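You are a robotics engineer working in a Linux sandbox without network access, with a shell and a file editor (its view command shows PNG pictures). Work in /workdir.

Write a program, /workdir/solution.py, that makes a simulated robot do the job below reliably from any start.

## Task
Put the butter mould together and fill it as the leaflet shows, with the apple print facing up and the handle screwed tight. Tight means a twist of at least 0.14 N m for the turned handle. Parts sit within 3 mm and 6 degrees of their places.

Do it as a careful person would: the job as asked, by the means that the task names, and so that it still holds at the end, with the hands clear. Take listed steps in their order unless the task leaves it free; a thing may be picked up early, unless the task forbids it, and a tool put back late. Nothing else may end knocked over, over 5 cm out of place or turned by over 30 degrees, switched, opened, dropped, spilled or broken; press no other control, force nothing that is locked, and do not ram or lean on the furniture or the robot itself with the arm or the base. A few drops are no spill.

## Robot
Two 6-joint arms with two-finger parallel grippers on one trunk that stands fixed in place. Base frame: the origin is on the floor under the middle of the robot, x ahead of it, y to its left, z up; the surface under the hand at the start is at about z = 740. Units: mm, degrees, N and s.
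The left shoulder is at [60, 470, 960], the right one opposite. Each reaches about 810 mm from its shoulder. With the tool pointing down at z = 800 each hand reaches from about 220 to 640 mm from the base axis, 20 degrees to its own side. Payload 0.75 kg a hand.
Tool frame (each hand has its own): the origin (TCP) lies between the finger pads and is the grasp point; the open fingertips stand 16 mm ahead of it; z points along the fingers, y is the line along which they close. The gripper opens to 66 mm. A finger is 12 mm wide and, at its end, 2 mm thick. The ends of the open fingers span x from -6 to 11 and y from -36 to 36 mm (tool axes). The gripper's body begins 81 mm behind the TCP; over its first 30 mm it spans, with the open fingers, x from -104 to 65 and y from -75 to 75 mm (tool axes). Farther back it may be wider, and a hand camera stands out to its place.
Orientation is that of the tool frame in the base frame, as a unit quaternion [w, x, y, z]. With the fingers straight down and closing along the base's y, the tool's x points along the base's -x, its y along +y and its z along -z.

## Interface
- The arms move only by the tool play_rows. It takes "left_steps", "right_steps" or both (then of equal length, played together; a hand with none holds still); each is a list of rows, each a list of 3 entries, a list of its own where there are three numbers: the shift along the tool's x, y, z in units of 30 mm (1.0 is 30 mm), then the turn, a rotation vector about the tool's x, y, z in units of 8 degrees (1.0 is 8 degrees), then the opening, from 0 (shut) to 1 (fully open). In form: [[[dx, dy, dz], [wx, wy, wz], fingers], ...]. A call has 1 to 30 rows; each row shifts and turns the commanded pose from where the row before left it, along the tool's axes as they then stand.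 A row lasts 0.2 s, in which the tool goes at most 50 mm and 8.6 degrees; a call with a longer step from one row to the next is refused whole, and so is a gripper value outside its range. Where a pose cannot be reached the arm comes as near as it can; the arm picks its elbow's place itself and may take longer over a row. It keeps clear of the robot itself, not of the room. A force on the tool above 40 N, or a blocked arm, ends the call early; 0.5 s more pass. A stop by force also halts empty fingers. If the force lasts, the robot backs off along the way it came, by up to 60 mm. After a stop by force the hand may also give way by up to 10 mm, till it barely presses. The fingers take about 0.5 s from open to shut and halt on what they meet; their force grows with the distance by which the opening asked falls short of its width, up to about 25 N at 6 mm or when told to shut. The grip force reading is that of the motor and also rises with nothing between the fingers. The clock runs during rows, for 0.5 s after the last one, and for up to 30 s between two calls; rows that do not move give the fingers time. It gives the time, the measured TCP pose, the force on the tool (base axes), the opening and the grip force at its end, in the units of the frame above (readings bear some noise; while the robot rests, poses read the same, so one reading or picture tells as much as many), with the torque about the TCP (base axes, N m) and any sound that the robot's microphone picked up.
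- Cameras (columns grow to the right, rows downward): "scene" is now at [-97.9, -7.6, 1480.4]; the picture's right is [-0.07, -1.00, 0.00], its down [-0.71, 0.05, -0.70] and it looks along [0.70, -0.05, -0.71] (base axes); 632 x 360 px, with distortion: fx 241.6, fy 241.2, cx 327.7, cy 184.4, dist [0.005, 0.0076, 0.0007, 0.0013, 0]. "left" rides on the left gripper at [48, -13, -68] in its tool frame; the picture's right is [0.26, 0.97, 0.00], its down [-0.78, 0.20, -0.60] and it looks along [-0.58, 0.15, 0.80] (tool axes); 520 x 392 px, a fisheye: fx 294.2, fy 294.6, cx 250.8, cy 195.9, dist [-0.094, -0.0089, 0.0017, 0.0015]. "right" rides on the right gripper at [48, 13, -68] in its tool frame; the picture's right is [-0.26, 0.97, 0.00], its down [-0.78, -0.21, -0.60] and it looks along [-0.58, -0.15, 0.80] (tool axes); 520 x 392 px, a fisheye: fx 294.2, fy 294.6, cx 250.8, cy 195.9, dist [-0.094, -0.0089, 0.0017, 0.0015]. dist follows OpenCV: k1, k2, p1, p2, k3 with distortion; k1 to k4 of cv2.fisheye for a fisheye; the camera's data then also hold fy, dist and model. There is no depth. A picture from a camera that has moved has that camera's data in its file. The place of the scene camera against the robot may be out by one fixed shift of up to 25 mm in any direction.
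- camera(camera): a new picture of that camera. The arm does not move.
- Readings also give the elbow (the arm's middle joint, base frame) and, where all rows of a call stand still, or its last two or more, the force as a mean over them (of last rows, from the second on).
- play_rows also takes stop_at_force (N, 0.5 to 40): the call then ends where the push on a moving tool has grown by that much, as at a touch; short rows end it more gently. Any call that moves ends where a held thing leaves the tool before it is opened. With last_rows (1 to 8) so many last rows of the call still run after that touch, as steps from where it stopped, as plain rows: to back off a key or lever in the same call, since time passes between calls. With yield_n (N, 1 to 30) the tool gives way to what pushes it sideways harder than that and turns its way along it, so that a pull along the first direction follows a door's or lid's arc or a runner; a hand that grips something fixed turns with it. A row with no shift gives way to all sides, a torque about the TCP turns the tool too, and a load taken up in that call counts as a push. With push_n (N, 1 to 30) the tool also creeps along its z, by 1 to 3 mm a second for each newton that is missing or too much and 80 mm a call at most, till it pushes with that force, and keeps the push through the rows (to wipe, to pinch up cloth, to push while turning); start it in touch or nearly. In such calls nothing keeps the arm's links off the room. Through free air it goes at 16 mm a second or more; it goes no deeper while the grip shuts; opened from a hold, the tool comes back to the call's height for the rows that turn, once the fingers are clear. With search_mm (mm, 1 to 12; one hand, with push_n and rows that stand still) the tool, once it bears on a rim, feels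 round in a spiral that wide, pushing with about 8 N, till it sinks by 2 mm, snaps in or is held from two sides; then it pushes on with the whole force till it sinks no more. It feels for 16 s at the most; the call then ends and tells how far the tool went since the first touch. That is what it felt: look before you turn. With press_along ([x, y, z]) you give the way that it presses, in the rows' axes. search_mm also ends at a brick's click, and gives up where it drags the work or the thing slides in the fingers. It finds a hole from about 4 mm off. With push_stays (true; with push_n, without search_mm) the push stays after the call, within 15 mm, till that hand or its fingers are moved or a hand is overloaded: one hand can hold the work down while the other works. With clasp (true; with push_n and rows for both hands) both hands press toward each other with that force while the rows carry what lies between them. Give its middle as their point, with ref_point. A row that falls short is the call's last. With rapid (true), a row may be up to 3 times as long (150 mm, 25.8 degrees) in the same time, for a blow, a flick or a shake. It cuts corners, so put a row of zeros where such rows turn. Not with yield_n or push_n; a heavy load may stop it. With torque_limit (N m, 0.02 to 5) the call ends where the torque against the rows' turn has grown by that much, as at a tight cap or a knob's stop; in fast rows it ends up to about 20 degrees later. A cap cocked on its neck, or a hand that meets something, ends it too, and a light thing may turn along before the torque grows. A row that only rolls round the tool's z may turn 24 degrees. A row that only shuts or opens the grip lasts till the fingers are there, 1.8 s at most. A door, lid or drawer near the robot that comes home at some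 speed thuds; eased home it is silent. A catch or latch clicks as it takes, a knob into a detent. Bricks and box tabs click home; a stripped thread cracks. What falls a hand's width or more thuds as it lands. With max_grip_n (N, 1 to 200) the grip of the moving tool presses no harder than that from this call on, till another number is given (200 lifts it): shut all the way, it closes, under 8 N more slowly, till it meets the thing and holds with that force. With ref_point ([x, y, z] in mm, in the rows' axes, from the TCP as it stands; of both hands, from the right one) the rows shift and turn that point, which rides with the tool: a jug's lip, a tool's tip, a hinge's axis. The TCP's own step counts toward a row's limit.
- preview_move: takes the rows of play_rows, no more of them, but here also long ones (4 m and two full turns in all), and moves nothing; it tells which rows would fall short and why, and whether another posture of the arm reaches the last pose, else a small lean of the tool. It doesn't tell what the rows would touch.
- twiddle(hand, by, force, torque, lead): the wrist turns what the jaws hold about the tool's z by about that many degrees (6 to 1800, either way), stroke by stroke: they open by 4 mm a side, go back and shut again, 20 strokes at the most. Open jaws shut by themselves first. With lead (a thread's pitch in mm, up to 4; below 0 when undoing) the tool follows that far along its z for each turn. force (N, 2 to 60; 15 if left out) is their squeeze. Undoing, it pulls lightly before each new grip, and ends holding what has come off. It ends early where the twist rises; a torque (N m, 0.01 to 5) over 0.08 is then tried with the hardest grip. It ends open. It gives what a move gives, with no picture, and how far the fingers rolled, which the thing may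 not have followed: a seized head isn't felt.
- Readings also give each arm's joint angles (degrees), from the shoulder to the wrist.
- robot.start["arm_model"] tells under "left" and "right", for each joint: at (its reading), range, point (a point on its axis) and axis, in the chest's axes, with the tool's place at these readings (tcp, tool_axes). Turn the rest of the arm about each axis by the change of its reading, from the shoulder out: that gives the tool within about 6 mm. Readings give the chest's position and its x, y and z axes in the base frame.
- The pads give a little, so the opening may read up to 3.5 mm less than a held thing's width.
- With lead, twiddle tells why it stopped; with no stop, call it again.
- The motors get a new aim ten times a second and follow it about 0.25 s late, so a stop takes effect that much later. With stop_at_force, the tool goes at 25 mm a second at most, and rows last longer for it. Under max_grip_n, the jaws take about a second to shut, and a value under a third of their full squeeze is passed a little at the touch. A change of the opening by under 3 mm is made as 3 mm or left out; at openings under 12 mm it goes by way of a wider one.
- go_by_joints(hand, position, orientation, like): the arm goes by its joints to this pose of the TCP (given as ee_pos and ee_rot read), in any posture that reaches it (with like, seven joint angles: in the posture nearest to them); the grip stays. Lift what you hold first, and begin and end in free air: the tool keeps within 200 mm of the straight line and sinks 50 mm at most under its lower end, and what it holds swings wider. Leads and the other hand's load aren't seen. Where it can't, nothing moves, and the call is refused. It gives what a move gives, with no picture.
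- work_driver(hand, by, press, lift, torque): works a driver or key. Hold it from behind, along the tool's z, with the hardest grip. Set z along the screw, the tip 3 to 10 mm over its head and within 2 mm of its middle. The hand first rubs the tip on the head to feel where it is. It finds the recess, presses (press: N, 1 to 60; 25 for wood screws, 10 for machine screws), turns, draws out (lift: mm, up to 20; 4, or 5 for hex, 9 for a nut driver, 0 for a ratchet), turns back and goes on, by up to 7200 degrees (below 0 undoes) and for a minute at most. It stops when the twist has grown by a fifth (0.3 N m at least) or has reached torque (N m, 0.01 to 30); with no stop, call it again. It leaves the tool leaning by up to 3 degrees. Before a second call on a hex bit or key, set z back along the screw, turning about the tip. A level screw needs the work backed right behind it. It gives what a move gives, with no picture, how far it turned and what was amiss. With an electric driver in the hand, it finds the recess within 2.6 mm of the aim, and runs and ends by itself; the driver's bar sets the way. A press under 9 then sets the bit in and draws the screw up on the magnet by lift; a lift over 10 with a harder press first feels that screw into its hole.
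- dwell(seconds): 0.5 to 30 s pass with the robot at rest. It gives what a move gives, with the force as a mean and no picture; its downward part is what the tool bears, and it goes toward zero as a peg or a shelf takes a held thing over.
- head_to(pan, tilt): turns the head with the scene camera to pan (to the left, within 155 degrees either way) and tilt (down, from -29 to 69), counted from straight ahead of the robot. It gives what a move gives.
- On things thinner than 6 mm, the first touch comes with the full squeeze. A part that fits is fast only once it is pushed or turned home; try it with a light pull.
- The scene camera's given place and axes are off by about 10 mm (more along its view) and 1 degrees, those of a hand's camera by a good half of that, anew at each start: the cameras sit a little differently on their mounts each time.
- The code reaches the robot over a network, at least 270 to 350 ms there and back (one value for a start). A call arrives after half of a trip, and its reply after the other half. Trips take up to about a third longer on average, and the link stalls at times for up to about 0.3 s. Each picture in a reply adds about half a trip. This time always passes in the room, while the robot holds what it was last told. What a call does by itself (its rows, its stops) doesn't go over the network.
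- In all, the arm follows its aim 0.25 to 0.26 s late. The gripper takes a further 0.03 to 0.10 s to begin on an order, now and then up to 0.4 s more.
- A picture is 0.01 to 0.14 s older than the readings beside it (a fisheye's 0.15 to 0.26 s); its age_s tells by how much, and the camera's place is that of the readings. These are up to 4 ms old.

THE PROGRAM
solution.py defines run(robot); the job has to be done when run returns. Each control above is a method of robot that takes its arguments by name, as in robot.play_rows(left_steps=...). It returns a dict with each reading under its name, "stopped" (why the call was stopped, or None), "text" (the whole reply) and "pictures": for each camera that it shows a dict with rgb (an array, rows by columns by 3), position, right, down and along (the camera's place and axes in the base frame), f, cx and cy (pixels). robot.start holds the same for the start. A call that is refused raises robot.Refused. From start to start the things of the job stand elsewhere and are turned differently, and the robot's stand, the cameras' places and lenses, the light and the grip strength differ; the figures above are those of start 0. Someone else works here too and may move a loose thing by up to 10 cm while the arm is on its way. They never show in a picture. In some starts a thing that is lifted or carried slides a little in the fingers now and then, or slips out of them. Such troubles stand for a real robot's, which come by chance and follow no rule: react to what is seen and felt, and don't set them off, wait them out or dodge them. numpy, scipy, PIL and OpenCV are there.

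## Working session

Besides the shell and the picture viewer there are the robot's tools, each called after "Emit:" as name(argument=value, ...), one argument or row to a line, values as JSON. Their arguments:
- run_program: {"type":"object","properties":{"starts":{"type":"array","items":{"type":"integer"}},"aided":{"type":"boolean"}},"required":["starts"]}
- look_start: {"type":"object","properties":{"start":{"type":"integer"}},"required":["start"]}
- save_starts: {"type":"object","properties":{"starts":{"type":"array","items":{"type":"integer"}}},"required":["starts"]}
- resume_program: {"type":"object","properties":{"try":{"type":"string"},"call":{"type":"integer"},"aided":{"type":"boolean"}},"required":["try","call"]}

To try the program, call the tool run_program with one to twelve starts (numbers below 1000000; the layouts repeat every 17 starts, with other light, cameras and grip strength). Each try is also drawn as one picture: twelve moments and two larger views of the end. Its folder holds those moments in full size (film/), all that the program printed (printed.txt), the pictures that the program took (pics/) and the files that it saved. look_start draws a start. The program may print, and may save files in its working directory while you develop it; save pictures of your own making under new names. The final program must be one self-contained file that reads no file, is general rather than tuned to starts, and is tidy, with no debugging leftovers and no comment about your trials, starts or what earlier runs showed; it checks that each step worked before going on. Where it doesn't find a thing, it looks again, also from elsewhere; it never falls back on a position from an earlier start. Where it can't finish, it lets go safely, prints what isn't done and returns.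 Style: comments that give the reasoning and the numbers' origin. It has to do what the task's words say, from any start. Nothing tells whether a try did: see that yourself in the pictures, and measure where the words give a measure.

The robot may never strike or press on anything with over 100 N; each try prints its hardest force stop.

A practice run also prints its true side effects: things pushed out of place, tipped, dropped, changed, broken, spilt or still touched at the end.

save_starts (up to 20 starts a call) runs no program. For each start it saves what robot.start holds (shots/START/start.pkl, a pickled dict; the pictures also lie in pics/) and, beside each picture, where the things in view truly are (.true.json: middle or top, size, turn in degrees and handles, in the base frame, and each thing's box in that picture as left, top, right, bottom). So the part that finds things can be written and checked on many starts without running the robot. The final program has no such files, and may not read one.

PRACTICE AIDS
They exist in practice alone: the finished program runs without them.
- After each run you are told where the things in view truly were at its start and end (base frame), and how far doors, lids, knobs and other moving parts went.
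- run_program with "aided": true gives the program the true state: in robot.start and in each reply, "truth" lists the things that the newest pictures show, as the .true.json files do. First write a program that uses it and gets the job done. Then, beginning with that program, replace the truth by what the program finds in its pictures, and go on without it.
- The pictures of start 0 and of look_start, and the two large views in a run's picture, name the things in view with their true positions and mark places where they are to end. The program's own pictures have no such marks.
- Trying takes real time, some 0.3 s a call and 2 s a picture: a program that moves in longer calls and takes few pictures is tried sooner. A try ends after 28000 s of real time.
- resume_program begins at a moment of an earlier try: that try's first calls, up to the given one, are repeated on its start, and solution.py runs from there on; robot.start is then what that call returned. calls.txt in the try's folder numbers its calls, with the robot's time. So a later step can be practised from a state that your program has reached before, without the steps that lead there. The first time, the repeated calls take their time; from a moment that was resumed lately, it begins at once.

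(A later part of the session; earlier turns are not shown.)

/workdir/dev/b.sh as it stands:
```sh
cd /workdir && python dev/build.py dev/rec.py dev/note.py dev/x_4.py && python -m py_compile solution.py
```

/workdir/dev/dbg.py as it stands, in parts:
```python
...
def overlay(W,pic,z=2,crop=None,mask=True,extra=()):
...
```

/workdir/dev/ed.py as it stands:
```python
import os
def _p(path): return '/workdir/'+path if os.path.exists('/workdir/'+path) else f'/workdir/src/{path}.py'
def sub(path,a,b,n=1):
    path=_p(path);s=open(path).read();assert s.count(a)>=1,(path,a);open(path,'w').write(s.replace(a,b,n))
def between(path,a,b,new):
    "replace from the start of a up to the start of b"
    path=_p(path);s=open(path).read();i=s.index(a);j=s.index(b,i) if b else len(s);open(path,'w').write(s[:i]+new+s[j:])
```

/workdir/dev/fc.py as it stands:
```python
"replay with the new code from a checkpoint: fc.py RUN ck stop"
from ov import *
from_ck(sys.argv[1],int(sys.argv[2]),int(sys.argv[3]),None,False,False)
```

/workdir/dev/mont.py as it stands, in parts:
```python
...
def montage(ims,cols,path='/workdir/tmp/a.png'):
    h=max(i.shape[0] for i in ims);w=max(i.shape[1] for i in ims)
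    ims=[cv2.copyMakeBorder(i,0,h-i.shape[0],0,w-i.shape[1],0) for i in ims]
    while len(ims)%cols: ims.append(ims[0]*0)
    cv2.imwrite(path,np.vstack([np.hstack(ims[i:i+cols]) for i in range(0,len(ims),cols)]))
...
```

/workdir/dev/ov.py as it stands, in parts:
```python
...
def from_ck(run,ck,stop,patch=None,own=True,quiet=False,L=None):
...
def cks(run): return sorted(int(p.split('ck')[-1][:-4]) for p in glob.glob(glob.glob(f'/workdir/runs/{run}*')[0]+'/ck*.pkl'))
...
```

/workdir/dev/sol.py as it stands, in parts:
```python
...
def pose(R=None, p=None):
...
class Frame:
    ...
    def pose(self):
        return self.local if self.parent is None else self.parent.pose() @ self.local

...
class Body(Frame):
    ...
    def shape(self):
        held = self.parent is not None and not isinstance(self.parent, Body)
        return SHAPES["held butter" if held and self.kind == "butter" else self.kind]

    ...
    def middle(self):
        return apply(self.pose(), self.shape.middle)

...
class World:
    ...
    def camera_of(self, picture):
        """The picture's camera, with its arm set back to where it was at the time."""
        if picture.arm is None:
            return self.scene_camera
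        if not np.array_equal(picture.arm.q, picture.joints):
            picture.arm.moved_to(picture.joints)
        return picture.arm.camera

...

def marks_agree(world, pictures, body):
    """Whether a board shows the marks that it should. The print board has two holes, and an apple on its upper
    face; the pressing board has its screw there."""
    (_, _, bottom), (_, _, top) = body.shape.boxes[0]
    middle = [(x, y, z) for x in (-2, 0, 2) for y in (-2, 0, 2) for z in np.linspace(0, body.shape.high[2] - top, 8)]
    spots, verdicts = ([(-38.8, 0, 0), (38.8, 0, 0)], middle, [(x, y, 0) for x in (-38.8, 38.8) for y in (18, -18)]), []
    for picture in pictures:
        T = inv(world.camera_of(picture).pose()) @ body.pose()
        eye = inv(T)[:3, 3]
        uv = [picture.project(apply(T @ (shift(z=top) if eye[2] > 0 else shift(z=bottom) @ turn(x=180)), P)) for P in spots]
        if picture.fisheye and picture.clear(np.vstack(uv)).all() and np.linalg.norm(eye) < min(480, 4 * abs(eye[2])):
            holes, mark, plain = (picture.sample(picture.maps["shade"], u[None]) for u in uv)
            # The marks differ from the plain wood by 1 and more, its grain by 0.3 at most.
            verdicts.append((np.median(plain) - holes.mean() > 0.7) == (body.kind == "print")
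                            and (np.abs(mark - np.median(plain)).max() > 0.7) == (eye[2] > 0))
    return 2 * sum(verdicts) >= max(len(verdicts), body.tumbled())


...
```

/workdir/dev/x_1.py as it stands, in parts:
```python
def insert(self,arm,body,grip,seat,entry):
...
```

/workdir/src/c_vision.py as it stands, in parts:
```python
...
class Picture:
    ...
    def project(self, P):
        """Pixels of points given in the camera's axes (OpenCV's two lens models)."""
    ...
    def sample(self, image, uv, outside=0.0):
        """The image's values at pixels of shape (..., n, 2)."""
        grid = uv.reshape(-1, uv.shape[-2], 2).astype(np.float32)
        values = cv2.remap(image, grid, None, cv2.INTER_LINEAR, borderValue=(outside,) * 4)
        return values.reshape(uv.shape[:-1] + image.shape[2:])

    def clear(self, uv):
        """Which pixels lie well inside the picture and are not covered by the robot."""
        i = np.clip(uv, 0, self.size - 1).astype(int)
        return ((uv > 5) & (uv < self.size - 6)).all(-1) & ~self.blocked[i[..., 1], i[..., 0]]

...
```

```bash
cd /workdir/dev; ls ../runs/042_start77 | grep ck | tr '\n' ' '; cat > fd.py <<'EOF'
"find debugging: fd.py RUN ck stop"
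from ov import *
run,ck,stop=sys.argv[1],int(sys.argv[2]),int(sys.argv[3]);ims=[]
def patch(G):
    cr=G['credit'];ma=G['marks_agree'];tb=G['tumbles']
    def credit(w,p,b):
        a=b[0].middle();s=cr(w,p,b);print('   credit',b[0].kind,a.round(0),G['unstep'](b[0].pose())[3:].round(0),'->',b[0].middle().round(0),round(s,2));return s
    def marks(w,p,b):
        r=ma(w,p,b);print('   marks',r);return r
    G['credit']=credit;G['marks_agree']=marks
    ts=G['Bench'].take_stock
    def take(s,looks,pictures=(),near=None):
        ts(s,looks,pictures,near)
        if not ims:
            for p,_ in looks[:3]: s.world.camera_of(p);ims.append(overlay(s.world,p,0.85,mask=False))
            t=np.dstack([s.world.top*255,s.world.free*255,s.world.free*0]).astype(np.uint8)[::-1,::-1];ims.append(cv2.resize(t,None,fx=1.35,fy=1.35));montage(ims,2)
    G['Bench'].take_stock=take
from_ck(run,ck,stop,patch,False,False)
EOF
python fd.py 042_start77 680 700 2>&1 | tail -30 | cut -c1-150
```

```text
ck419.pkl ck439.pkl ck455.pkl ck478.pkl ck497.pkl ck518.pkl ck546.pkl ck576.pkl ck595.pkl ck627.pkl ck652.pkl ck683.pkl ck791.pkl ck816.pkl ck841.pkl ck864.pkl ck882.pkl ck909.pkl ck922.pkl ck936.pkl ck948.pkl ck970.pkl Traceback (most recent call last):
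  File "/workdir/dev/fd.py", line 18, in <module>
    from_ck(run,ck,stop,patch,False,False)
    ~~~~~~~^^^^^^^^^^^^^^^^^^^^^^^^^^^^^^^
  File "/workdir/dev/ov.py", line 16, in from_ck
    try: G['run'](F)
         ~~~~~~~~^^^
  File "solution.py", line 2365, in run
    J=restore(robot,RESUME);J.survey0=J.survey
  File "solution.py", line 2357, in restore
    J=U(open(path,'rb')).load();J.__dict__.setdefault('homes',{});J.__dict__.setdefault('rightings',2);J.robot=robot;OFFSET=int(path.split('ck')[-1][:
        ~~~~^^^^^^^^^^^
FileNotFoundError: [Errno 2] No such file or directory: '/workdir/runs/042_start77/ck680.pkl'
```

```bash
cd /workdir/dev; python fd.py 042_start77 683 700 2>&1 | tail -30 | cut -c1-150
```

```text
   marks False
   credit press [248. 464. 756.] [  0.   0. 126.] -> [248. 464. 756.] 0.0
   marks False
   credit press [224. 468. 756.] [-0.  0. 32.] -> [219. 469. 755.] 0.4
[698] tumble press 0.62 [216.0 466.0 755.8] [-1.6 0.9 -147.2]
   marks False
   credit press [216. 466. 756.] [  -0.    1. -148.] -> [216. 466. 755.] 0.44
   marks False
   credit press [216. 466. 741.] [  50. -173.   -1.] -> [216. 466. 741.] 0.45
[698] tumble press 0.55 [221.2 468.5 756.1] [-1.9 1.7 -147.5]
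   marks False
   credit press [221. 469. 756.] [  -0.    1. -148.] -> [218. 467. 755.] 0.44
   marks False
   credit press [221. 469. 742.] [  49. -173.   -1.] -> [218. 467. 741.] 0.45
[698] tumble press 0.53 [225.4 472.3 755.6] [-1.2 0.4 32.9]
   marks False
   credit press [225. 472. 756.] [ 0. -0. 32.] -> [220. 468. 755.] 0.44
   marks False
   credit press [225. 472. 741.] [-173.  -49.   -0.] -> [220. 468. 741.] 0.45
[698] tumble press 0.49 [209.7 462.0 755.5] [1.5 0.7 32.5]
   marks False
   credit press [210. 462. 755.] [ 0.  0. 32.] -> [213. 464. 755.] 0.44
   marks False
   credit press [209. 462. 741.] [-173.  -50.    0.] -> [213. 464. 740.] 0.45
[698] tumble press 0.47 [205.1 459.1 756.0] [-2.1 -0.1 -146.3]
   marks False
   credit press [205. 459. 756.] [  -0.    0. -147.] -> [211. 463. 755.] 0.44
   marks False
   credit press [205. 459. 741.] [  50. -173.   -0.] -> [211. 463. 741.] 0.45
[698] find ['press'] None None
```

View /workdir/tmp/a.png

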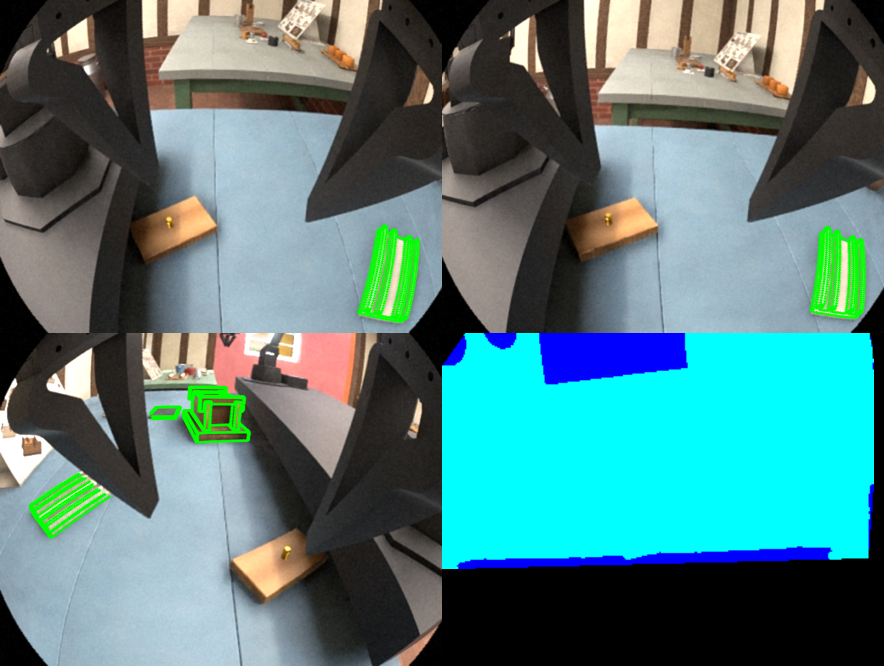

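```bash
cd /workdir/dev; cat > mk.py <<'EOF'
from ov import *
def marks_dbg(G):
    def marks(world,pictures,body):
        inv,apply,shift,turn=G['inv'],G['apply'],G['shift'],G['turn']
        (_, _, bottom), (_, _, top) = body.shape.boxes[0]
        middle = [(x, y, z) for x in (-2, 0, 2) for y in (-2, 0, 2) for z in np.linspace(0, body.shape.high[2] - top, 8)]
        spots = ([(-38.8, 0, 0), (38.8, 0, 0)], middle, [(x, y, 0) for x in (-38.8, 38.8) for y in (18, -18)])
        for picture in pictures:
            T = inv(world.camera_of(picture).pose()) @ body.pose();eye = inv(T)[:3, 3]
            uv = [picture.project(apply(T @ (shift(z=top) if eye[2] > 0 else shift(z=bottom) @ turn(x=180)), P)) for P in spots]
            if picture.fisheye and picture.clear(np.vstack(uv)).all() and np.linalg.norm(eye) < min(480, 4 * abs(eye[2])):
                holes, mark, plain = (picture.sample(picture.maps["shade"], u[None]) for u in uv)
                print('     ',body.kind,eye.round(0),'holes',holes.round(2).ravel().tolist(),'plain',plain.round(2).ravel().tolist(),'mark',mark.min().round(2),mark.max().round(2))
        return ma(world,pictures,body)
    ma=G['marks_agree'];G['marks_agree']=marks
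if __name__=='__main__': from_ck(sys.argv[1],int(sys.argv[2]),int(sys.argv[3]),marks_dbg,False,False)
EOF
python mk.py 042_start77 683 700 2>&1 | grep -A4 "tumble press 0.62" | cut -c1-260; sed -n '/^class Picture/,/^class Sighting/p' ../src/c_vision.py
```

```text
[698] tumble press 0.62 [216.0 466.0 755.8] [-1.6 0.9 -147.2]
      press [ 41. 167. 275.] holes [15.5, 11.619999885559082] plain [15.84000015258789, 15.6899995803833, 13.199999809265137, 10.970000267028809] mark 12.7 15.86
      press [ 68. 189. 233.] holes [15.449999809265137, 11.869999885559082] plain [15.859999656677246, 15.670000076293945, 13.119999885559082, 10.9399995803833] mark 12.12 15.53
      press [  41. -167. -258.] holes [15.5, 11.630000114440918] plain [15.84000015258789, 15.6899995803833, 13.199999809265137, 10.970000267028809] mark 12.67 15.86
      press [  68. -189. -217.] holes [15.449999809265137, 11.869999885559082] plain [15.850000381469727, 15.670000076293945, 13.119999885559082, 10.930000305175781] mark 12.1 15.52
class Picture:
    """One camera picture with its lens model and the colour maps that the search works on."""

    def __init__(self, data, gains, arm=None):
        self.arm, self.joints = arm, arm and arm.q.copy()
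        self.focal, self.centre = np.array([data["f"], data["fy"]]), np.array([data["cx"], data["cy"]])
        self.lens, self.fisheye = data["dist"], data["model"] == "fisheye"
        self.rgb = cv2.GaussianBlur(np.asarray(data["rgb"], np.float32) * gains, (0, 0), 0.6)
        self.size = np.array(self.rgb.shape[1::-1])
        self.blocked = self.rgb.max(2) < 6  # the black corners of a fisheye; the robot is added later
        r, g, b = cv2.split(self.rgb)
        # Warmth is counted from the blue table's own, which varies with the light: then slate
        # shows 0.12, the racks 0.19, wood and butter over 0.28. Green tells butter from wood.
        warmth, green = (r - b) / (r + b + 20), (g - b) / np.maximum(r - b, 10)
        blue = warmth[warmth < -0.04]
        warmth = warmth - (np.median(blue) if blue.size > 0.03 * r.size else -0.11)
        table, warm, yellow = 1 - ramp(warmth, 0.03, 0.08), ramp(warmth, 0.17, 0.3), ramp(green, 0.57, 0.68)
        bright = self.rgb.max(2) / np.percentile(self.rgb.max(2), 75)
        self.maps = {"wood": warm * (1 - yellow), "butter": warm * yellow, "table": table,
                     "grey": (1 - table) * (1 - ramp(warmth, 0.22, 0.34)),
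                     "dark": (1 - warm) * (1 - ramp(bright, 0.4, 0.65)), "shade": np.log(self.rgb.mean(2) + 12) * 3}

    def project(self, P):
        """Pixels of points given in the camera's axes (OpenCV's two lens models)."""
        k, xy = self.lens, P[..., :2]
        if self.fisheye:
            r = np.hypot(P[..., 0], P[..., 1]) + 1e-9
            angle = np.minimum(np.arctan2(r, P[..., 2]), 1.4)
            xy = xy * (angle * np.polyval([*k[3::-1], 1], angle ** 2) / r)[..., None]
        else:
            xy = xy / np.maximum(P[..., 2:], 1.0)
            r = np.minimum((xy * xy).sum(-1, keepdims=True), 9.0)
            xy = xy * (1 + r * (k[0] + r * k[1]) + 2 * (xy @ [k[3], k[2]])[..., None]) + r * [k[3], k[2]]
        return xy * self.focal + self.centre

    def sample(self, image, uv, outside=0.0):
        """The image's values at pixels of shape (..., n, 2)."""
        grid = uv.reshape(-1, uv.shape[-2], 2).astype(np.float32)
        values = cv2.remap(image, grid, None, cv2.INTER_LINEAR, borderValue=(outside,) * 4)
        return values.reshape(uv.shape[:-1] + image.shape[2:])

    def clear(self, uv):
        """Which pixels lie well inside the picture and are not covered by the robot."""
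        i = np.clip(uv, 0, self.size - 1).astype(int)
        return ((uv > 5) & (uv < self.size - 6)).all(-1) & ~self.blocked[i[..., 1], i[..., 0]]

    @functools.lru_cache(maxsize=40)
    def slope(self, name, blur):
        """Gradient of a colour map, scaled so that a full step gives 1 at any blur."""
        gy, gx = np.gradient(cv2.GaussianBlur(self.maps[name].astype(np.float32), (0, 0), blur))
        return np.dstack([gx, gy]) * np.float32(2.5 * np.hypot(blur, 0.8))

    def find_edges(self, uv, normal, spread):
        """How far along each normal the likeliest edge lies, in pixels, and how sure it is (0 to 1)."""
        k = np.arange(-int(2.5 * spread) - 2.5, int(2.5 * spread) + 2.6, 0.5)
        lines = uv[:, None] + k[:, None] * normal[:, None]
        along = (normal[:, ::-1] * [1, -1])[:, None]
        colours = sum(self.sample(self.rgb, lines + j * along) for j in (-1.5, -0.5, 0.5, 1.5)) / 4
        change = np.linalg.norm(colours[:, 3:] - colours[:, :-3], axis=2)
        contrast = change / (np.linalg.norm(colours[:, 3:] + colours[:, :-3], axis=2) / 2 + 30)
        before, here, after, contrast, k = change[:, :-2], change[:, 1:-1], change[:, 2:], contrast[:, 1:-1], k[2:-3] + 0.25
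        sure = (here >= before) & (here > after) & (contrast > 0.025)  # 2.5 % is above the grain
        sure = sure * contrast ** 2 / (contrast ** 2 + 0.06 ** 2)
        best = np.arange(len(uv)), (sure * np.exp(-0.5 * (k / spread) ** 2)).argmax(1)
        between = 0.25 * (before - after)[best] / np.minimum((before - 2 * here + after)[best], -1e-6)
        return k[best[1]] + np.clip(between, -0.25, 0.25), sure[best]


class Sighting:
```

```bash
cd /workdir/dev; cat > mk2.py <<'EOF'
from ov import *
def patch(G):
    def marks(world,pictures,body):
        inv,apply,shift,turn=G['inv'],G['apply'],G['shift'],G['turn']
        (_, _, bottom), (_, _, top) = body.shape.boxes[0]
        spots=[(x,y,0) for x in(-38.8,38.8) for y in(0,-12,12)];out=[]
        for picture in pictures:
            T = inv(world.camera_of(picture).pose()) @ body.pose();eye = inv(T)[:3, 3]
            uv = picture.project(apply(T @ shift(z=top), spots))
            if picture.fisheye and picture.clear(uv).all() and np.linalg.norm(eye) < min(480, 4 * abs(eye[2])) and eye[2]>0:
                s=picture.sample(picture.maps["shade"], uv[None]).reshape(2,3);out.append(np.sort(s[:,1:].mean(1)-s[:,0]))
        r=ma(world,pictures,body);LAST[:]=[out,r]
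        return True
    LAST=[];ma=G['marks_agree'];G['marks_agree']=marks;cr=G['credit']
    def credit(w,p,b):
        LAST[:]=[];s=cr(w,p,b)
        if LAST:
            if s>0.7: print(b[0].kind,round(s,2),LAST[1],' '.join(f'{a:.1f}/{c:.1f}' for a,c in LAST[0]))
            if not LAST[1]: s*=0.5
        return s
    G['credit']=credit
for run in sys.argv[1:]:
    print(run);from_ck(run,0,cks(run)[0]+1,patch,False,True)
EOF
(timeout 560 python mk2.py 039_start52 039_start57 039_start70 039_start73 > ../tmp/m1.txt 2>&1 &); timeout 550 python mk2.py 039_start75 039_start63 039_start67 038_start55 > ../tmp/m2.txt 2>&1; sleep 5; cat ../tmp/m1.txt ../tmp/m2.txt | cut -c1-150
```

```text
039_start52
print 0.87 True 2.7/2.9 0.9/2.2 2.7/4.2 2.5/2.7 5.8/6.5
press 0.94 True 0.0/0.2 -0.0/0.2 0.0/0.2
039_start57
print 0.79 False 0.2/0.3 0.1/0.2
print 0.89 True 4.3/4.4
press 0.88 True 0.1/0.3 0.0/0.2
039_start70
print 0.9 True 2.7/3.6 5.0/5.9 2.7/3.5 3.0/3.0
press 0.85 True 0.1/0.2 0.0/0.2 0.0/0.3 0.1/0.3
039_start73
print 0.79 False -0.1/0.1 -0.0/0.2 0.0/0.1
print 0.9 True 3.0/3.5 2.8/4.5
press 0.91 True -0.1/0.3 -0.0/0.2 0.1/0.2
039_start75
print 0.91 True 3.2/3.4 1.7/2.0 2.4/2.7 4.8/5.7 2.8/3.1
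press 0.87 True 0.2/0.5 0.0/0.2
039_start63
print 0.88 True 3.1/4.5 2.2/2.4 1.0/2.1 3.5/3.8 2.6/3.2 4.6/5.4 5.8/6.0 4.6/6.6
press 0.91 True 0.0/0.3 0.0/0.3 0.0/0.3 0.1/0.2
039_start67
print 0.9 True 2.0/2.6
press 0.88 True -0.0/0.2 0.1/0.3 0.0/0.3 0.1/0.2 0.0/0.2
038_start55
print 0.89 True 2.0/2.4 1.4/2.0 2.8/3.8 2.4/2.7 3.3/4.6 5.9/6.5 4.4/4.5
press 0.94 True 0.1/0.3 -0.0/0.1 0.0/0.3
```

```bash
cd /workdir && cat > tmp/e6.py <<'EOF'
import sys;sys.path.insert(0,'/workdir/dev')
from ed import *
sub('e_find','''    spots, verdicts = ([(-38.8, 0, 0), (38.8, 0, 0)], middle, [(x, y, 0) for x in (-38.8, 38.8) for y in (18, -18)]), []
''','''    spots, verdicts = (middle, [(-38.8, 0, 0), (38.8, 0, 0)], [(x, y, 0) for x in (-38.8, 38.8) for y in (12, -12)]), []
''')
between('e_find','            holes, mark, plain =','    return 2 * sum(verdicts)','''            mark, holes, plain = (picture.sample(picture.maps["shade"], u[None])[0] for u in uv)
            # The marks differ from the plain wood by 0.9 and more, its grain by 0.3 at most. A shadow may lie
            # across the board, so each hole is judged by the wood beside it.
            verdicts.append(((plain.reshape(2, 2).mean(1) - holes).min() > 0.55) == (body.kind == "print")
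                            and (np.abs(mark - np.median(plain)).max() > 0.7) == (eye[2] > 0))
''')
EOF
python tmp/e6.py; sh dev/b.sh; cd dev; python fc.py 042_start77 683 700 2>&1 | tail -3 | cut -c1-150
```

```text
[698] LOST press
[698] find ['press'] 0.88 [216.3 465.9 755.5]
[698] plan press 2.04 left [27.3 0.0 19.6 -0.0 -155.0 -0.0] 0
```

Emit:
run_program(
  starts=[61,62,64,65,66,68,71,74,76,78,81,83],
)

```text
start 61: the program ran to its end; ended at 1853 s after 526 calls; force stops 0; side effects: none; picture: runs/043_start61/film.png
truly, at the start (base frame, mm): mould base middle [541.0, 56.0, 756.0], turned 86.0 degrees; apple print board middle [365.0, 60.0, 746.0], turned -70.0 degrees; grooved side middle [524.0, 318.0, 786.0], turned -89.0 degrees; end board middle [622.0, -138.0, 781.0], turned -3.0 degrees; mould clamp middle [447.0, -394.0, 759.0], turned -60.0 degrees; grooved side middle [580.0, 318.0, 786.0], turned 91.0 degrees; end board middle [674.0, -140.0, 781.0], turned -3.0 degrees; mould clamp middle [421.0, -290.0, 759.0], turned -122.0 degrees; butter block middle [410.0, -121.0, 768.0], turned 158.0 degrees; pressing board middle [385.0, 284.0, 755.0], turned 67.0 degrees; turned handle middle [545.0, -294.0, 757.0], turned -112.0 degrees; butter slate middle [450.0, -150.0, 743.0], turned -110.0 degrees
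truly, at the end (base frame, mm): mould base middle [317.0, 24.0, 756.0], turned 1.0 degrees; grooved side middle [318.0, -12.0, 792.0], turned 0.0 degrees; end board middle [261.0, 24.0, 797.0], turned 0.0 degrees; mould clamp middle [244.0, 24.0, 824.0], turned 0.0 degrees; grooved side middle [317.0, 60.0, 792.0], turned -180.0 degrees; end board middle [375.0, 25.0, 797.0], turned 0.0 degrees; mould clamp middle [392.0, 25.0, 824.0], turned 1.0 degrees; pressing board middle [319.0, 25.0, 835.0], turned -1.0 degrees; turned handle middle [319.0, 25.0, 857.0], turned 16.0 degrees
The mould is put together and filled, and its handle is tight.

start 62: the program ran to its end; ended at 2139 s after 605 calls; force stops 0; side effects: none; picture: runs/043_start62/film.png
truly, at the start (base frame, mm): mould base middle [449.0, 53.0, 756.0], turned -178.0 degrees; apple print board middle [451.0, 317.0, 746.0], turned 7.0 degrees; grooved side middle [564.0, 354.0, 786.0], turned -105.0 degrees; end board middle [567.0, -200.0, 781.0], turned 3.0 degrees; mould clamp middle [663.0, -327.0, 759.0], turned 95.0 degrees; grooved side middle [618.0, 340.0, 786.0], turned 75.0 degrees; end board middle [619.0, -197.0, 781.0], turned 3.0 degrees; mould clamp middle [566.0, -398.0, 759.0], turned -49.0 degrees; butter block middle [318.0, -191.0, 762.0], turned -145.0 degrees; pressing board middle [461.0, 495.0, 755.0], turned 108.0 degrees; turned handle middle [449.0, -62.0, 757.0], turned 72.0 degrees; butter slate middle [445.0, -170.0, 743.0], turned -90.0 degrees; short rack middle [593.0, -198.0, 750.0], turned -87.0 degrees
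truly, at the end (base frame, mm): mould base middle [312.0, -4.0, 756.0], turned 106.0 degrees; grooved side middle [347.0, 6.0, 792.0], turned 106.0 degrees; end board middle [328.0, -58.0, 797.0], turned 106.0 degrees; mould clamp middle [332.0, -75.0, 824.0], turned 106.0 degrees; grooved side middle [277.0, -14.0, 792.0], turned -74.0 degrees; end board middle [296.0, 51.0, 797.0], turned -75.0 degrees; mould clamp middle [292.0, 67.0, 824.0], turned -74.0 degrees; pressing board middle [312.0, -3.0, 835.0], turned 104.0 degrees; turned handle middle [312.0, -3.0, 857.0], turned 117.0 degrees
[208] TROUBLE the end is not seen in the hand
[227] LOST butter
[227] LOST handle
[227] LOST side
[259] AGAIN side [-1.5 -0.3 4.0 0.2 2.4 -0.3]
The mould is put together and filled, and its handle is tight.

start 64: the program ran to its end; ended at 1989 s after 570 calls; force stops 2, the hardest at 40 N; side effects: none; picture: runs/043_start64/film.png
truly, at the start (base frame, mm): mould base middle [568.0, 59.0, 756.0], turned -6.0 degrees; apple print board middle [356.0, 81.0, 746.0], turned -175.0 degrees; grooved side middle [507.0, 331.0, 786.0], turned -94.0 degrees; end board middle [556.0, -173.0, 781.0], turned 24.0 degrees; mould clamp middle [419.0, -312.0, 759.0], turned 78.0 degrees; grooved side middle [562.0, 327.0, 786.0], turned 86.0 degrees; end board middle [604.0, -152.0, 781.0], turned 24.0 degrees; mould clamp middle [600.0, -285.0, 759.0], turned 19.0 degrees; butter block middle [281.0, -69.0, 762.0], turned -110.0 degrees; pressing board middle [402.0, 342.0, 755.0], turned 74.0 degrees; turned handle middle [520.0, -305.0, 757.0], turned -138.0 degrees; butter slate middle [445.0, -170.0, 743.0], turned -90.0 degrees; short rack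 middle [580.0, -163.0, 750.0], turned -66.0 degrees
truly, at the end (base frame, mm): mould base middle [344.0, -34.0, 756.0], turned 1.0 degrees; grooved side middle [345.0, -70.0, 792.0], turned 1.0 degrees; end board middle [401.0, -33.0, 797.0], turned 1.0 degrees; mould clamp middle [418.0, -33.0, 824.0], turned -179.0 degrees; grooved side middle [344.0, 2.0, 792.0], turned -179.0 degrees; end board middle [288.0, -35.0, 797.0], turned 1.0 degrees; mould clamp middle [270.0, -35.0, 824.0], turned -179.0 degrees; pressing board middle [345.0, -34.0, 835.0], turned 179.0 degrees; turned handle middle [345.0, -34.0, 857.0], turned 169.0 degrees
[89] FORCE stopped in row 5 ( left [-47.2 54.1 62.7 34.5 43.4 -62.5]
[93] FORCE stopped in row 4 ( left [-48.2 51.0 63.7 36.6 43.2 -65.0]
[115] TROUBLE stopped in row 20 (left hand): the held thing left the tool; the commanded pose is now the measured one
[162] TROUBLE stopped in row 8 (left hand): the held thing left the tool; the commanded pose is now the measured one
The mould is put together and filled, and its handle is tight.

start 65: the program ran to its end; ended at 1568 s after 498 calls; force stops 0; side effects: none; picture: runs/043_start65/film.png
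truly, at the start (base frame, mm): mould base middle [517.0, 34.0, 756.0], turned 164.0 degrees; apple print board middle [457.0, 332.0, 746.0], turned -63.0 degrees; grooved side middle [585.0, 245.0, 786.0], turned -70.0 degrees; end board middle [632.0, -193.0, 781.0], turned -32.0 degrees; mould clamp middle [582.0, -338.0, 759.0], turned 70.0 degrees; grooved side middle [637.0, 264.0, 786.0], turned 110.0 degrees; end board middle [676.0, -220.0, 781.0], turned -32.0 degrees; mould clamp middle [303.0, -179.0, 759.0], turned -168.0 degrees; butter block middle [470.0, -190.0, 769.0], turned -164.0 degrees; pressing board middle [289.0, 317.0, 755.0], turned -140.0 degrees; turned handle middle [419.0, -416.0, 757.0], turned -166.0 degrees; butter slate middle [466.0, -151.0, 743.0], turned -107.0 degrees; short rack middle [654.0, -206.0, 750.0], turned -122.0 degrees
truly, at the end (base frame, mm): mould base middle [344.0, -14.0, 756.0], turned 149.0 degrees; grooved side middle [326.0, -45.0, 792.0], turned -31.0 degrees; end board middle [296.0, 15.0, 797.0], turned -31.0 degrees; mould clamp middle [281.0, 24.0, 824.0], turned -31.0 degrees; grooved side middle [363.0, 16.0, 792.0], turned 149.0 degrees; end board middle [393.0, -44.0, 797.0], turned -31.0 degrees; mould clamp middle [408.0, -53.0, 824.0], turned -31.0 degrees; pressing board middle [344.0, -14.0, 835.0], turned -33.0 degrees; turned handle middle [344.0, -14.0, 857.0], turned -33.0 degrees
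[76] TROUBLE stopped in row 7 (left hand): the held thing left the tool; the commanded pose is now the measured one
[114] TROUBLE the print is not where it was
[122] LOST print
[207] AGAIN side [2.1 -1.3 4.6 -0.3 -2.9 -0.1]
The mould is put together and filled, and its handle is tight.

start 66: the program ran to its end; ended at 2415 s after 694 calls; force stops 0; side effects: none; picture: runs/043_start66/film.png
truly, at the start (base frame, mm): mould base middle [488.0, 69.0, 756.0], turned -88.0 degrees; apple print board middle [632.0, 211.0, 746.0], turned -5.0 degrees; grooved side middle [588.0, 354.0, 786.0], turned -92.0 degrees; end board middle [530.0, -111.0, 781.0], turned -3.0 degrees; mould clamp middle [592.0, -226.0, 759.0], turned -22.0 degrees; grooved side middle [644.0, 352.0, 786.0], turned 88.0 degrees; end board middle [582.0, -113.0, 781.0], turned -3.0 degrees; mould clamp middle [477.0, -364.0, 759.0], turned -74.0 degrees; butter block middle [312.0, -28.0, 762.0], turned -172.0 degrees; pressing board middle [333.0, 415.0, 755.0], turned -100.0 degrees; turned handle middle [651.0, -330.0, 757.0], turned -50.0 degrees
truly, at the end (base frame, mm): mould base middle [293.0, -43.0, 756.0], turned -92.0 degrees; apple print board middle [293.0, -43.0, 770.0], turned -92.0 degrees; grooved side middle [257.0, -41.0, 792.0], turned -92.0 degrees; end board middle [290.0, -100.0, 797.0], turned 87.0 degrees; mould clamp middle [290.0, -117.0, 824.0], turned 87.0 degrees; grooved side middle [328.0, -45.0, 792.0], turned 88.0 degrees; end board middle [295.0, 14.0, 797.0], turned -93.0 degrees; mould clamp middle [296.0, 31.0, 824.0], turned -93.0 degrees; butter block middle [294.0, -43.0, 798.0], turned -92.0 degrees; pressing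 board middle [292.0, -43.0, 835.0], turned 86.0 degrees; turned handle middle [292.0, -43.0, 857.0], turned -92.0 degrees
[118] TROUBLE the fingers do not get down to the print
[142] TROUBLE the fingers do not get down to the print
[170] TROUBLE the fingers do not get down to the print
[198] TROUBLE the fingers do not get down to the print
[221] TROUBLE the fingers do not get down to the print
[250] TROUBLE the fingers do not get down to the print
[276] TROUBLE the fingers do not get down to the print
[378] AGAIN side [1.8 0.9 5.6 -0.5 -2.4 0.2]
[507] AGAIN clamp [1.4 -1.4 6.0 0.4 -0.5 0.1]
The mould is put together and filled, and its handle is tight.

start 68: the program did not end by itself; ended at 203 s after 76 calls; force stops 0; side effects: none; picture: runs/043_start68/film.png
truly, at the start (base frame, mm): mould base middle [554.0, -38.0, 756.0], turned 99.0 degrees; apple print board middle [392.0, 120.0, 746.0], turned 152.0 degrees; grooved side middle [603.0, 261.0, 786.0], turned -103.0 degrees; end board middle [534.0, -257.0, 781.0], turned -22.0 degrees; mould clamp middle [594.0, -395.0, 759.0], turned -104.0 degrees; grooved side middle [658.0, 248.0, 786.0], turned 77.0 degrees; end board middle [583.0, -277.0, 781.0], turned -22.0 degrees; mould clamp middle [573.0, -486.0, 759.0], turned 89.0 degrees; butter block middle [359.0, -119.0, 762.0], turned 77.0 degrees; pressing board middle [485.0, 362.0, 755.0], turned -132.0 degrees; turned handle middle [660.0, -269.0, 757.0], turned -129.0 degrees; butter slate middle [445.0, -270.0, 743.0], turned -90.0 degrees; short rack middle [559.0, -267.0, 750.0], turned -112.0 degrees; long rack middle [631.0, 254.0, 750.0], turned -103.0 degrees
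truly, at the end (base frame, mm): mould base middle [554.0, -38.0, 756.0], turned 99.0 degrees; apple print board middle [392.0, 120.0, 746.0], turned 152.0 degrees; grooved side middle [603.0, 261.0, 786.0], turned -103.0 degrees; end board middle [534.0, -257.0, 781.0], turned -22.0 degrees; mould clamp middle [594.0, -395.0, 759.0], turned -104.0 degrees; grooved side middle [658.0, 248.0, 786.0], turned 77.0 degrees; end board middle [583.0, -277.0, 781.0], turned -22.0 degrees; mould clamp middle [573.0, -486.0, 759.0], turned 89.0 degrees; butter block middle [294.0, -254.0, 762.0], turned -2.0 degrees; pressing board middle [485.0, 362.0, 755.0], turned -132.0 degrees; turned handle middle [660.0, -269.0, 757.0], turned -129.0 degrees; butter slate middle [445.0, -270.0, 743.0], turned -90.0 degrees; short rack middle [559.0, -267.0, 750.0], turned -112.0 degrees

start 71: the program ran to its end; ended at 1794 s after 516 calls; force stops 0; side effects: none; picture: runs/043_start71/film.png
truly, at the start (base frame, mm): mould base middle [370.0, 253.0, 756.0], turned 21.0 degrees; apple print board middle [551.0, 85.0, 746.0], turned 37.0 degrees; grooved side middle [554.0, 326.0, 786.0], turned -89.0 degrees; end board middle [535.0, -19.0, 781.0], turned -11.0 degrees; mould clamp middle [526.0, -262.0, 759.0], turned 173.0 degrees; grooved side middle [610.0, 327.0, 786.0], turned 91.0 degrees; end board middle [586.0, -29.0, 781.0], turned -11.0 degrees; mould clamp middle [605.0, -275.0, 759.0], turned -13.0 degrees; butter block middle [455.0, -332.0, 762.0], turned 89.0 degrees; pressing board middle [483.0, 482.0, 755.0], turned 104.0 degrees; turned handle middle [608.0, -121.0, 757.0], turned 170.0 degrees; butter slate middle [445.0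, -170.0, 743.0], turned -90.0 degrees; long rack middle [582.0, 327.0, 750.0], turned -89.0 degrees; short rack middle [560.0, -24.0, 750.0], turned -101.0 degrees
truly, at the end (base frame, mm): mould base middle [299.0, -33.0, 756.0], turned 92.0 degrees; grooved side middle [263.0, -33.0, 792.0], turned -89.0 degrees; end board middle [301.0, -89.0, 797.0], turned -89.0 degrees; mould clamp middle [297.0, 42.0, 824.0], turned -89.0 degrees; grooved side middle [335.0, -32.0, 792.0], turned 91.0 degrees; end board middle [298.0, 25.0, 797.0], turned -89.0 degrees; mould clamp middle [300.0, -106.0, 824.0], turned 91.0 degrees; pressing board middle [298.0, -32.0, 835.0], turned -91.0 degrees; turned handle middle [298.0, -32.0, 857.0], turned -75.0 degrees
[152] AGAIN side [-2.2 -1.4 5.2 0.7 2.8 -0.2]
The mould is put together and filled, and its handle is tight.

start 74: the program ran to its end; ended at 1815 s after 519 calls; force stops 0; side effects: none; picture: runs/043_start74/film.png
truly, at the start (base frame, mm): mould base middle [460.0, -33.0, 756.0], turned 32.0 degrees; apple print board middle [253.0, 92.0, 746.0], turned 127.0 degrees; grooved side middle [592.0, 199.0, 786.0], turned -95.0 degrees; end board middle [549.0, -265.0, 781.0], turned 7.0 degrees; mould clamp middle [657.0, -200.0, 759.0], turned -178.0 degrees; grooved side middle [648.0, 194.0, 786.0], turned 85.0 degrees; end board middle [600.0, -259.0, 781.0], turned 7.0 degrees; mould clamp middle [284.0, -337.0, 759.0], turned 25.0 degrees; butter block middle [363.0, -214.0, 767.0], turned 161.0 degrees; pressing board middle [297.0, 314.0, 755.0], turned 173.0 degrees; turned handle middle [606.0, -398.0, 757.0], turned 176.0 degrees; butter slate middle [437.0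, -258.0, 743.0], turned -81.0 degrees; short rack middle [574.0, -262.0, 750.0], turned -83.0 degrees
truly, at the end (base frame, mm): mould base middle [382.0, -36.0, 756.0], turned 135.0 degrees; apple print board middle [382.0, -36.0, 770.0], turned 135.0 degrees; grooved side middle [357.0, -61.0, 792.0], turned -46.0 degrees; end board middle [343.0, 5.0, 797.0], turned -46.0 degrees; mould clamp middle [332.0, 17.0, 824.0], turned 134.0 degrees; grooved side middle [409.0, -11.0, 792.0], turned 134.0 degrees; end board middle [423.0, -76.0, 797.0], turned -46.0 degrees; mould clamp middle [435.0, -89.0, 824.0], turned 134.0 degrees; butter block middle [383.0, -36.0, 798.0], turned -45.0 degrees; pressing board middle [383.0, -35.0, 835.0], turned -48.0 degrees; turned handle middle [383.0, -35.0, 857.0], turned -40.0 degrees
The mould is put together and filled, and its handle is tight.

start 76: the program ran to its end; ended at 1900 s after 547 calls; force stops 0; side effects: none; picture: runs/043_start76/film.png
truly, at the start (base frame, mm): mould base middle [530.0, 20.0, 756.0], turned 6.0 degrees; apple print board middle [522.0, 208.0, 746.0], turned -15.0 degrees; grooved side middle [582.0, 352.0, 786.0], turned -86.0 degrees; end board middle [545.0, -143.0, 781.0], turned -26.0 degrees; mould clamp middle [655.0, -282.0, 759.0], turned 58.0 degrees; grooved side middle [638.0, 356.0, 786.0], turned 94.0 degrees; end board middle [592.0, -166.0, 781.0], turned -26.0 degrees; mould clamp middle [438.0, -339.0, 759.0], turned 124.0 degrees; butter block middle [308.0, 39.0, 762.0], turned 122.0 degrees; pressing board middle [272.0, 292.0, 755.0], turned -131.0 degrees; turned handle middle [475.0, -415.0, 757.0], turned 61.0 degrees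; butter slate middle [445.0, -170.0, 743.0], turned -90.0 degrees; short rack middle [568.0, -154.0, 750.0], turned -116.0 degrees
truly, at the end (base frame, mm): mould base middle [323.0, -2.0, 756.0], turned 0.0 degrees; grooved side middle [323.0, -38.0, 792.0], turned 0.0 degrees; end board middle [267.0, -2.0, 797.0], turned 179.0 degrees; mould clamp middle [250.0, -1.0, 824.0], turned 180.0 degrees; grooved side middle [324.0, 34.0, 792.0], turned 180.0 degrees; end board middle [381.0, -3.0, 797.0], turned -1.0 degrees; mould clamp middle [398.0, -2.0, 824.0], turned 180.0 degrees; pressing board middle [323.0, -2.0, 835.0], turned -2.0 degrees; turned handle middle [323.0, -2.0, 857.0], turned -178.0 degrees
[122] TROUBLE stopped in row 9 (left hand): the held thing left the tool; the commanded pose is now the measured one
[255] STRAIGHTEN left
[343] TROUBLE stopped in row 8 (right hand): the held thing left the tool; the commanded pose is now the measured one
The mould is put together and filled, and its handle is tight.

start 78: the program ran to its end; ended at 2012 s after 590 calls; force stops 0; side effects: none; picture: runs/043_start78/film.png
truly, at the start (base frame, mm): mould base middle [541.0, 56.0, 756.0], turned 86.0 degrees; apple print board middle [365.0, 60.0, 746.0], turned -70.0 degrees; grooved side middle [524.0, 318.0, 786.0], turned -89.0 degrees; end board middle [622.0, -138.0, 781.0], turned -3.0 degrees; mould clamp middle [447.0, -394.0, 759.0], turned -60.0 degrees; grooved side middle [580.0, 318.0, 786.0], turned 91.0 degrees; end board middle [674.0, -140.0, 781.0], turned -3.0 degrees; mould clamp middle [421.0, -290.0, 759.0], turned -122.0 degrees; butter block middle [410.0, -121.0, 768.0], turned 158.0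 degrees; pressing board middle [385.0, 284.0, 755.0], turned 67.0 degrees; turned handle middle [545.0, -294.0, 757.0], turned -112.0 degrees; butter slate middle [450.0, -150.0, 743.0], turned -110.0 degrees; long rack middle [552.0, 318.0, 750.0], turned -89.0 degrees
truly, at the end (base frame, mm): mould base middle [334.0, 28.0, 756.0], turned -1.0 degrees; grooved side middle [335.0, 64.0, 792.0], turned 179.0 degrees; end board middle [277.0, 30.0, 797.0], turned -2.0 degrees; mould clamp middle [260.0, 30.0, 824.0], turned -1.0 degrees; grooved side middle [333.0, -8.0, 792.0], turned -1.0 degrees; end board middle [391.0, 27.0, 797.0], turned -2.0 degrees; mould clamp middle [408.0, 26.0, 824.0], turned 178.0 degrees; pressing board middle [333.0, 29.0, 835.0], turned 176.0 degrees; turned handle middle [333.0, 29.0, 857.0], turned -169.0 degrees
[115] TROUBLE the print is not where it was
[123] LOST print
[330] TROUBLE stopped in row 9 (right hand): the held thing left the tool; the commanded pose is now the measured one
The mould is put together and filled, and its handle is tight.

start 81: the program ran to its end; ended at 1935 s after 578 calls; force stops 2, the hardest at 40 N; side effects: none; picture: runs/043_start81/film.png
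truly, at the start (base frame, mm): mould base middle [568.0, 59.0, 756.0], turned -6.0 degrees; apple print board middle [356.0, 81.0, 746.0], turned -175.0 degrees; grooved side middle [507.0, 331.0, 786.0], turned -94.0 degrees; end board middle [556.0, -173.0, 781.0], turned 24.0 degrees; mould clamp middle [419.0, -312.0, 759.0], turned 78.0 degrees; grooved side middle [562.0, 327.0, 786.0], turned 86.0 degrees; end board middle [604.0, -152.0, 781.0], turned 24.0 degrees; mould clamp middle [600.0, -285.0, 759.0], turned 19.0 degrees; butter block middle [281.0, -69.0, 762.0], turned -110.0 degrees; pressing board middle [402.0, 342.0, 755.0], turned 74.0 degrees; turned handle middle [520.0, -305.0, 757.0], turned -138.0 degrees; long rack middle [535.0, 329.0, 750.0], turned -94.0 degrees; butter slate middle [445.0, -170.0, 743.0], turned -90.0 degrees
truly, at the end (base frame, mm): mould base middle [304.0, -42.0, 756.0], turned -89.0 degrees; grooved side middle [340.0, -42.0, 792.0], turned 90.0 degrees; end board middle [304.0, -100.0, 797.0], turned 90.0 degrees; mould clamp middle [303.0, 32.0, 824.0], turned 90.0 degrees; grooved side middle [268.0, -43.0, 792.0], turned -90.0 degrees; end board middle [304.0, 15.0, 797.0], turned -90.0 degrees; mould clamp middle [304.0, -116.0, 824.0], turned -90.0 degrees; pressing board middle [304.0, -43.0, 835.0], turned -92.0 degrees; turned handle middle [304.0, -43.0, 857.0], turned -103.0 degrees
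[108] FORCE stopped in row 10  left [-47.0 53.9 64.1 34.3 41.8 -62.5]
[111] FORCE stopped in row 6 ( left [-47.2 51.5 64.3 33.0 44.6 -59.9]
[212] AGAIN side [-3.2 -1.4 5.4 0.1 3.1 0.2]
[299] AGAIN end [0.4 -5.2 14.1 -6.2 -0.3 0.1]
[368] AGAIN clamp [1.4 -1.1 5.4 -0.3 -0.6 0.7]
[389] TROUBLE the butter is not where it was
[397] LOST butter
[576] LOST short rack
The mould is put together and filled, and its handle is tight.

start 83: the program did not end by itself; ended at 141 s after 62 calls; force stops 0; side effects: none; picture: runs/043_start83/film.png
truly, at the start (base frame, mm): mould base middle [488.0, 69.0, 756.0], turned -88.0 degrees; apple print board middle [632.0, 211.0, 746.0], turned -5.0 degrees; grooved side middle [588.0, 354.0, 786.0], turned -92.0 degrees; end board middle [530.0, -111.0, 781.0], turned -3.0 degrees; mould clamp middle [592.0, -226.0, 759.0], turned -22.0 degrees; grooved side middle [644.0, 352.0, 786.0], turned 88.0 degrees; end board middle [582.0, -113.0, 781.0], turned -3.0 degrees; mould clamp middle [477.0, -364.0, 759.0], turned -74.0 degrees; butter block middle [312.0, -28.0, 762.0], turned -172.0 degrees; pressing board middle [333.0, 415.0, 755.0], turned -100.0 degrees; turned handle middle [651.0, -330.0, 757.0], turned -50.0 degrees; long rack middle [616.0, 353.0, 750.0], turned -92.0 degrees; short rack middle [556.0, -112.0, 750.0], turned -93.0 degrees; butter slate middle [445.0, -170.0, 743.0], turned -90.0 degrees
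truly, at the end (base frame, mm): mould base middle [488.0, 69.0, 756.0], turned -88.0 degrees; apple print board middle [632.0, 211.0, 746.0], turned -5.0 degrees; grooved side middle [588.0, 354.0, 786.0], turned -92.0 degrees; end board middle [530.0, -111.0, 781.0], turned -3.0 degrees; mould clamp middle [592.0, -226.0, 759.0], turned -22.0 degrees; grooved side middle [644.0, 352.0, 786.0], turned 88.0 degrees; end board middle [582.0, -113.0, 781.0], turned -3.0 degrees; mould clamp middle [477.0, -364.0, 759.0], turned -74.0 degrees; butter block middle [312.0, -28.0, 762.0], turned -172.0 degrees; pressing board middle [333.0, 415.0, 755.0], turned -100.0 degrees; turned handle middle [651.0, -330.0, 757.0], turned -50.0 degrees
```

```bash
cd /workdir/runs; for s in 68 83; do ls 043_start$s | tr '\n' ' '; echo; tail -20 043_start$s/printed.txt | cut -c1-200; tail -3 043_start$s/notes.txt | cut -c1-150; tail -3 043_start$s/calls.txt | cut -c1-200; done; dmesg 2>/dev/null | tail -5; free -m; df -h /workdir | tail -1
```

```text
calls.txt ck60.pkl ck76.pkl film film.png notes.txt pics printed.txt solution.py 
[73] set down [0.5 0.6 -0.5 0.1 -0.2 -0.1]
[76] confirm butter 1.0 [-0.7 0.2 0.5 -0.0 0.0 -0.1]
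[76] site 143 [320.0 20.0 150.0] 1.52 []
74 196.6 s play_rows
75 202.4 s play_rows
76 202.8 s camera
calls.txt film film.png notes.txt pics printed.txt solution.py 
[62] find ['long rack', 'side', 'side'] 0.86 [636.4 357.0 749.3]
[62] find ['short rack', 'end', 'end'] 0.94 [574.9 -112.3 749.4]
[62] find ['butter'] 0.92 [330.0 -26.8 761.2]
60 134.6 s camera
61 140.3 s play_rows
62 140.6 s camera
               total        used        free      shared  buff/cache   available
Mem:            3984         381        3264          13         580        3603
Swap:              0           0           0
/dev/vda        252G  9.6G   72G  12% /
```

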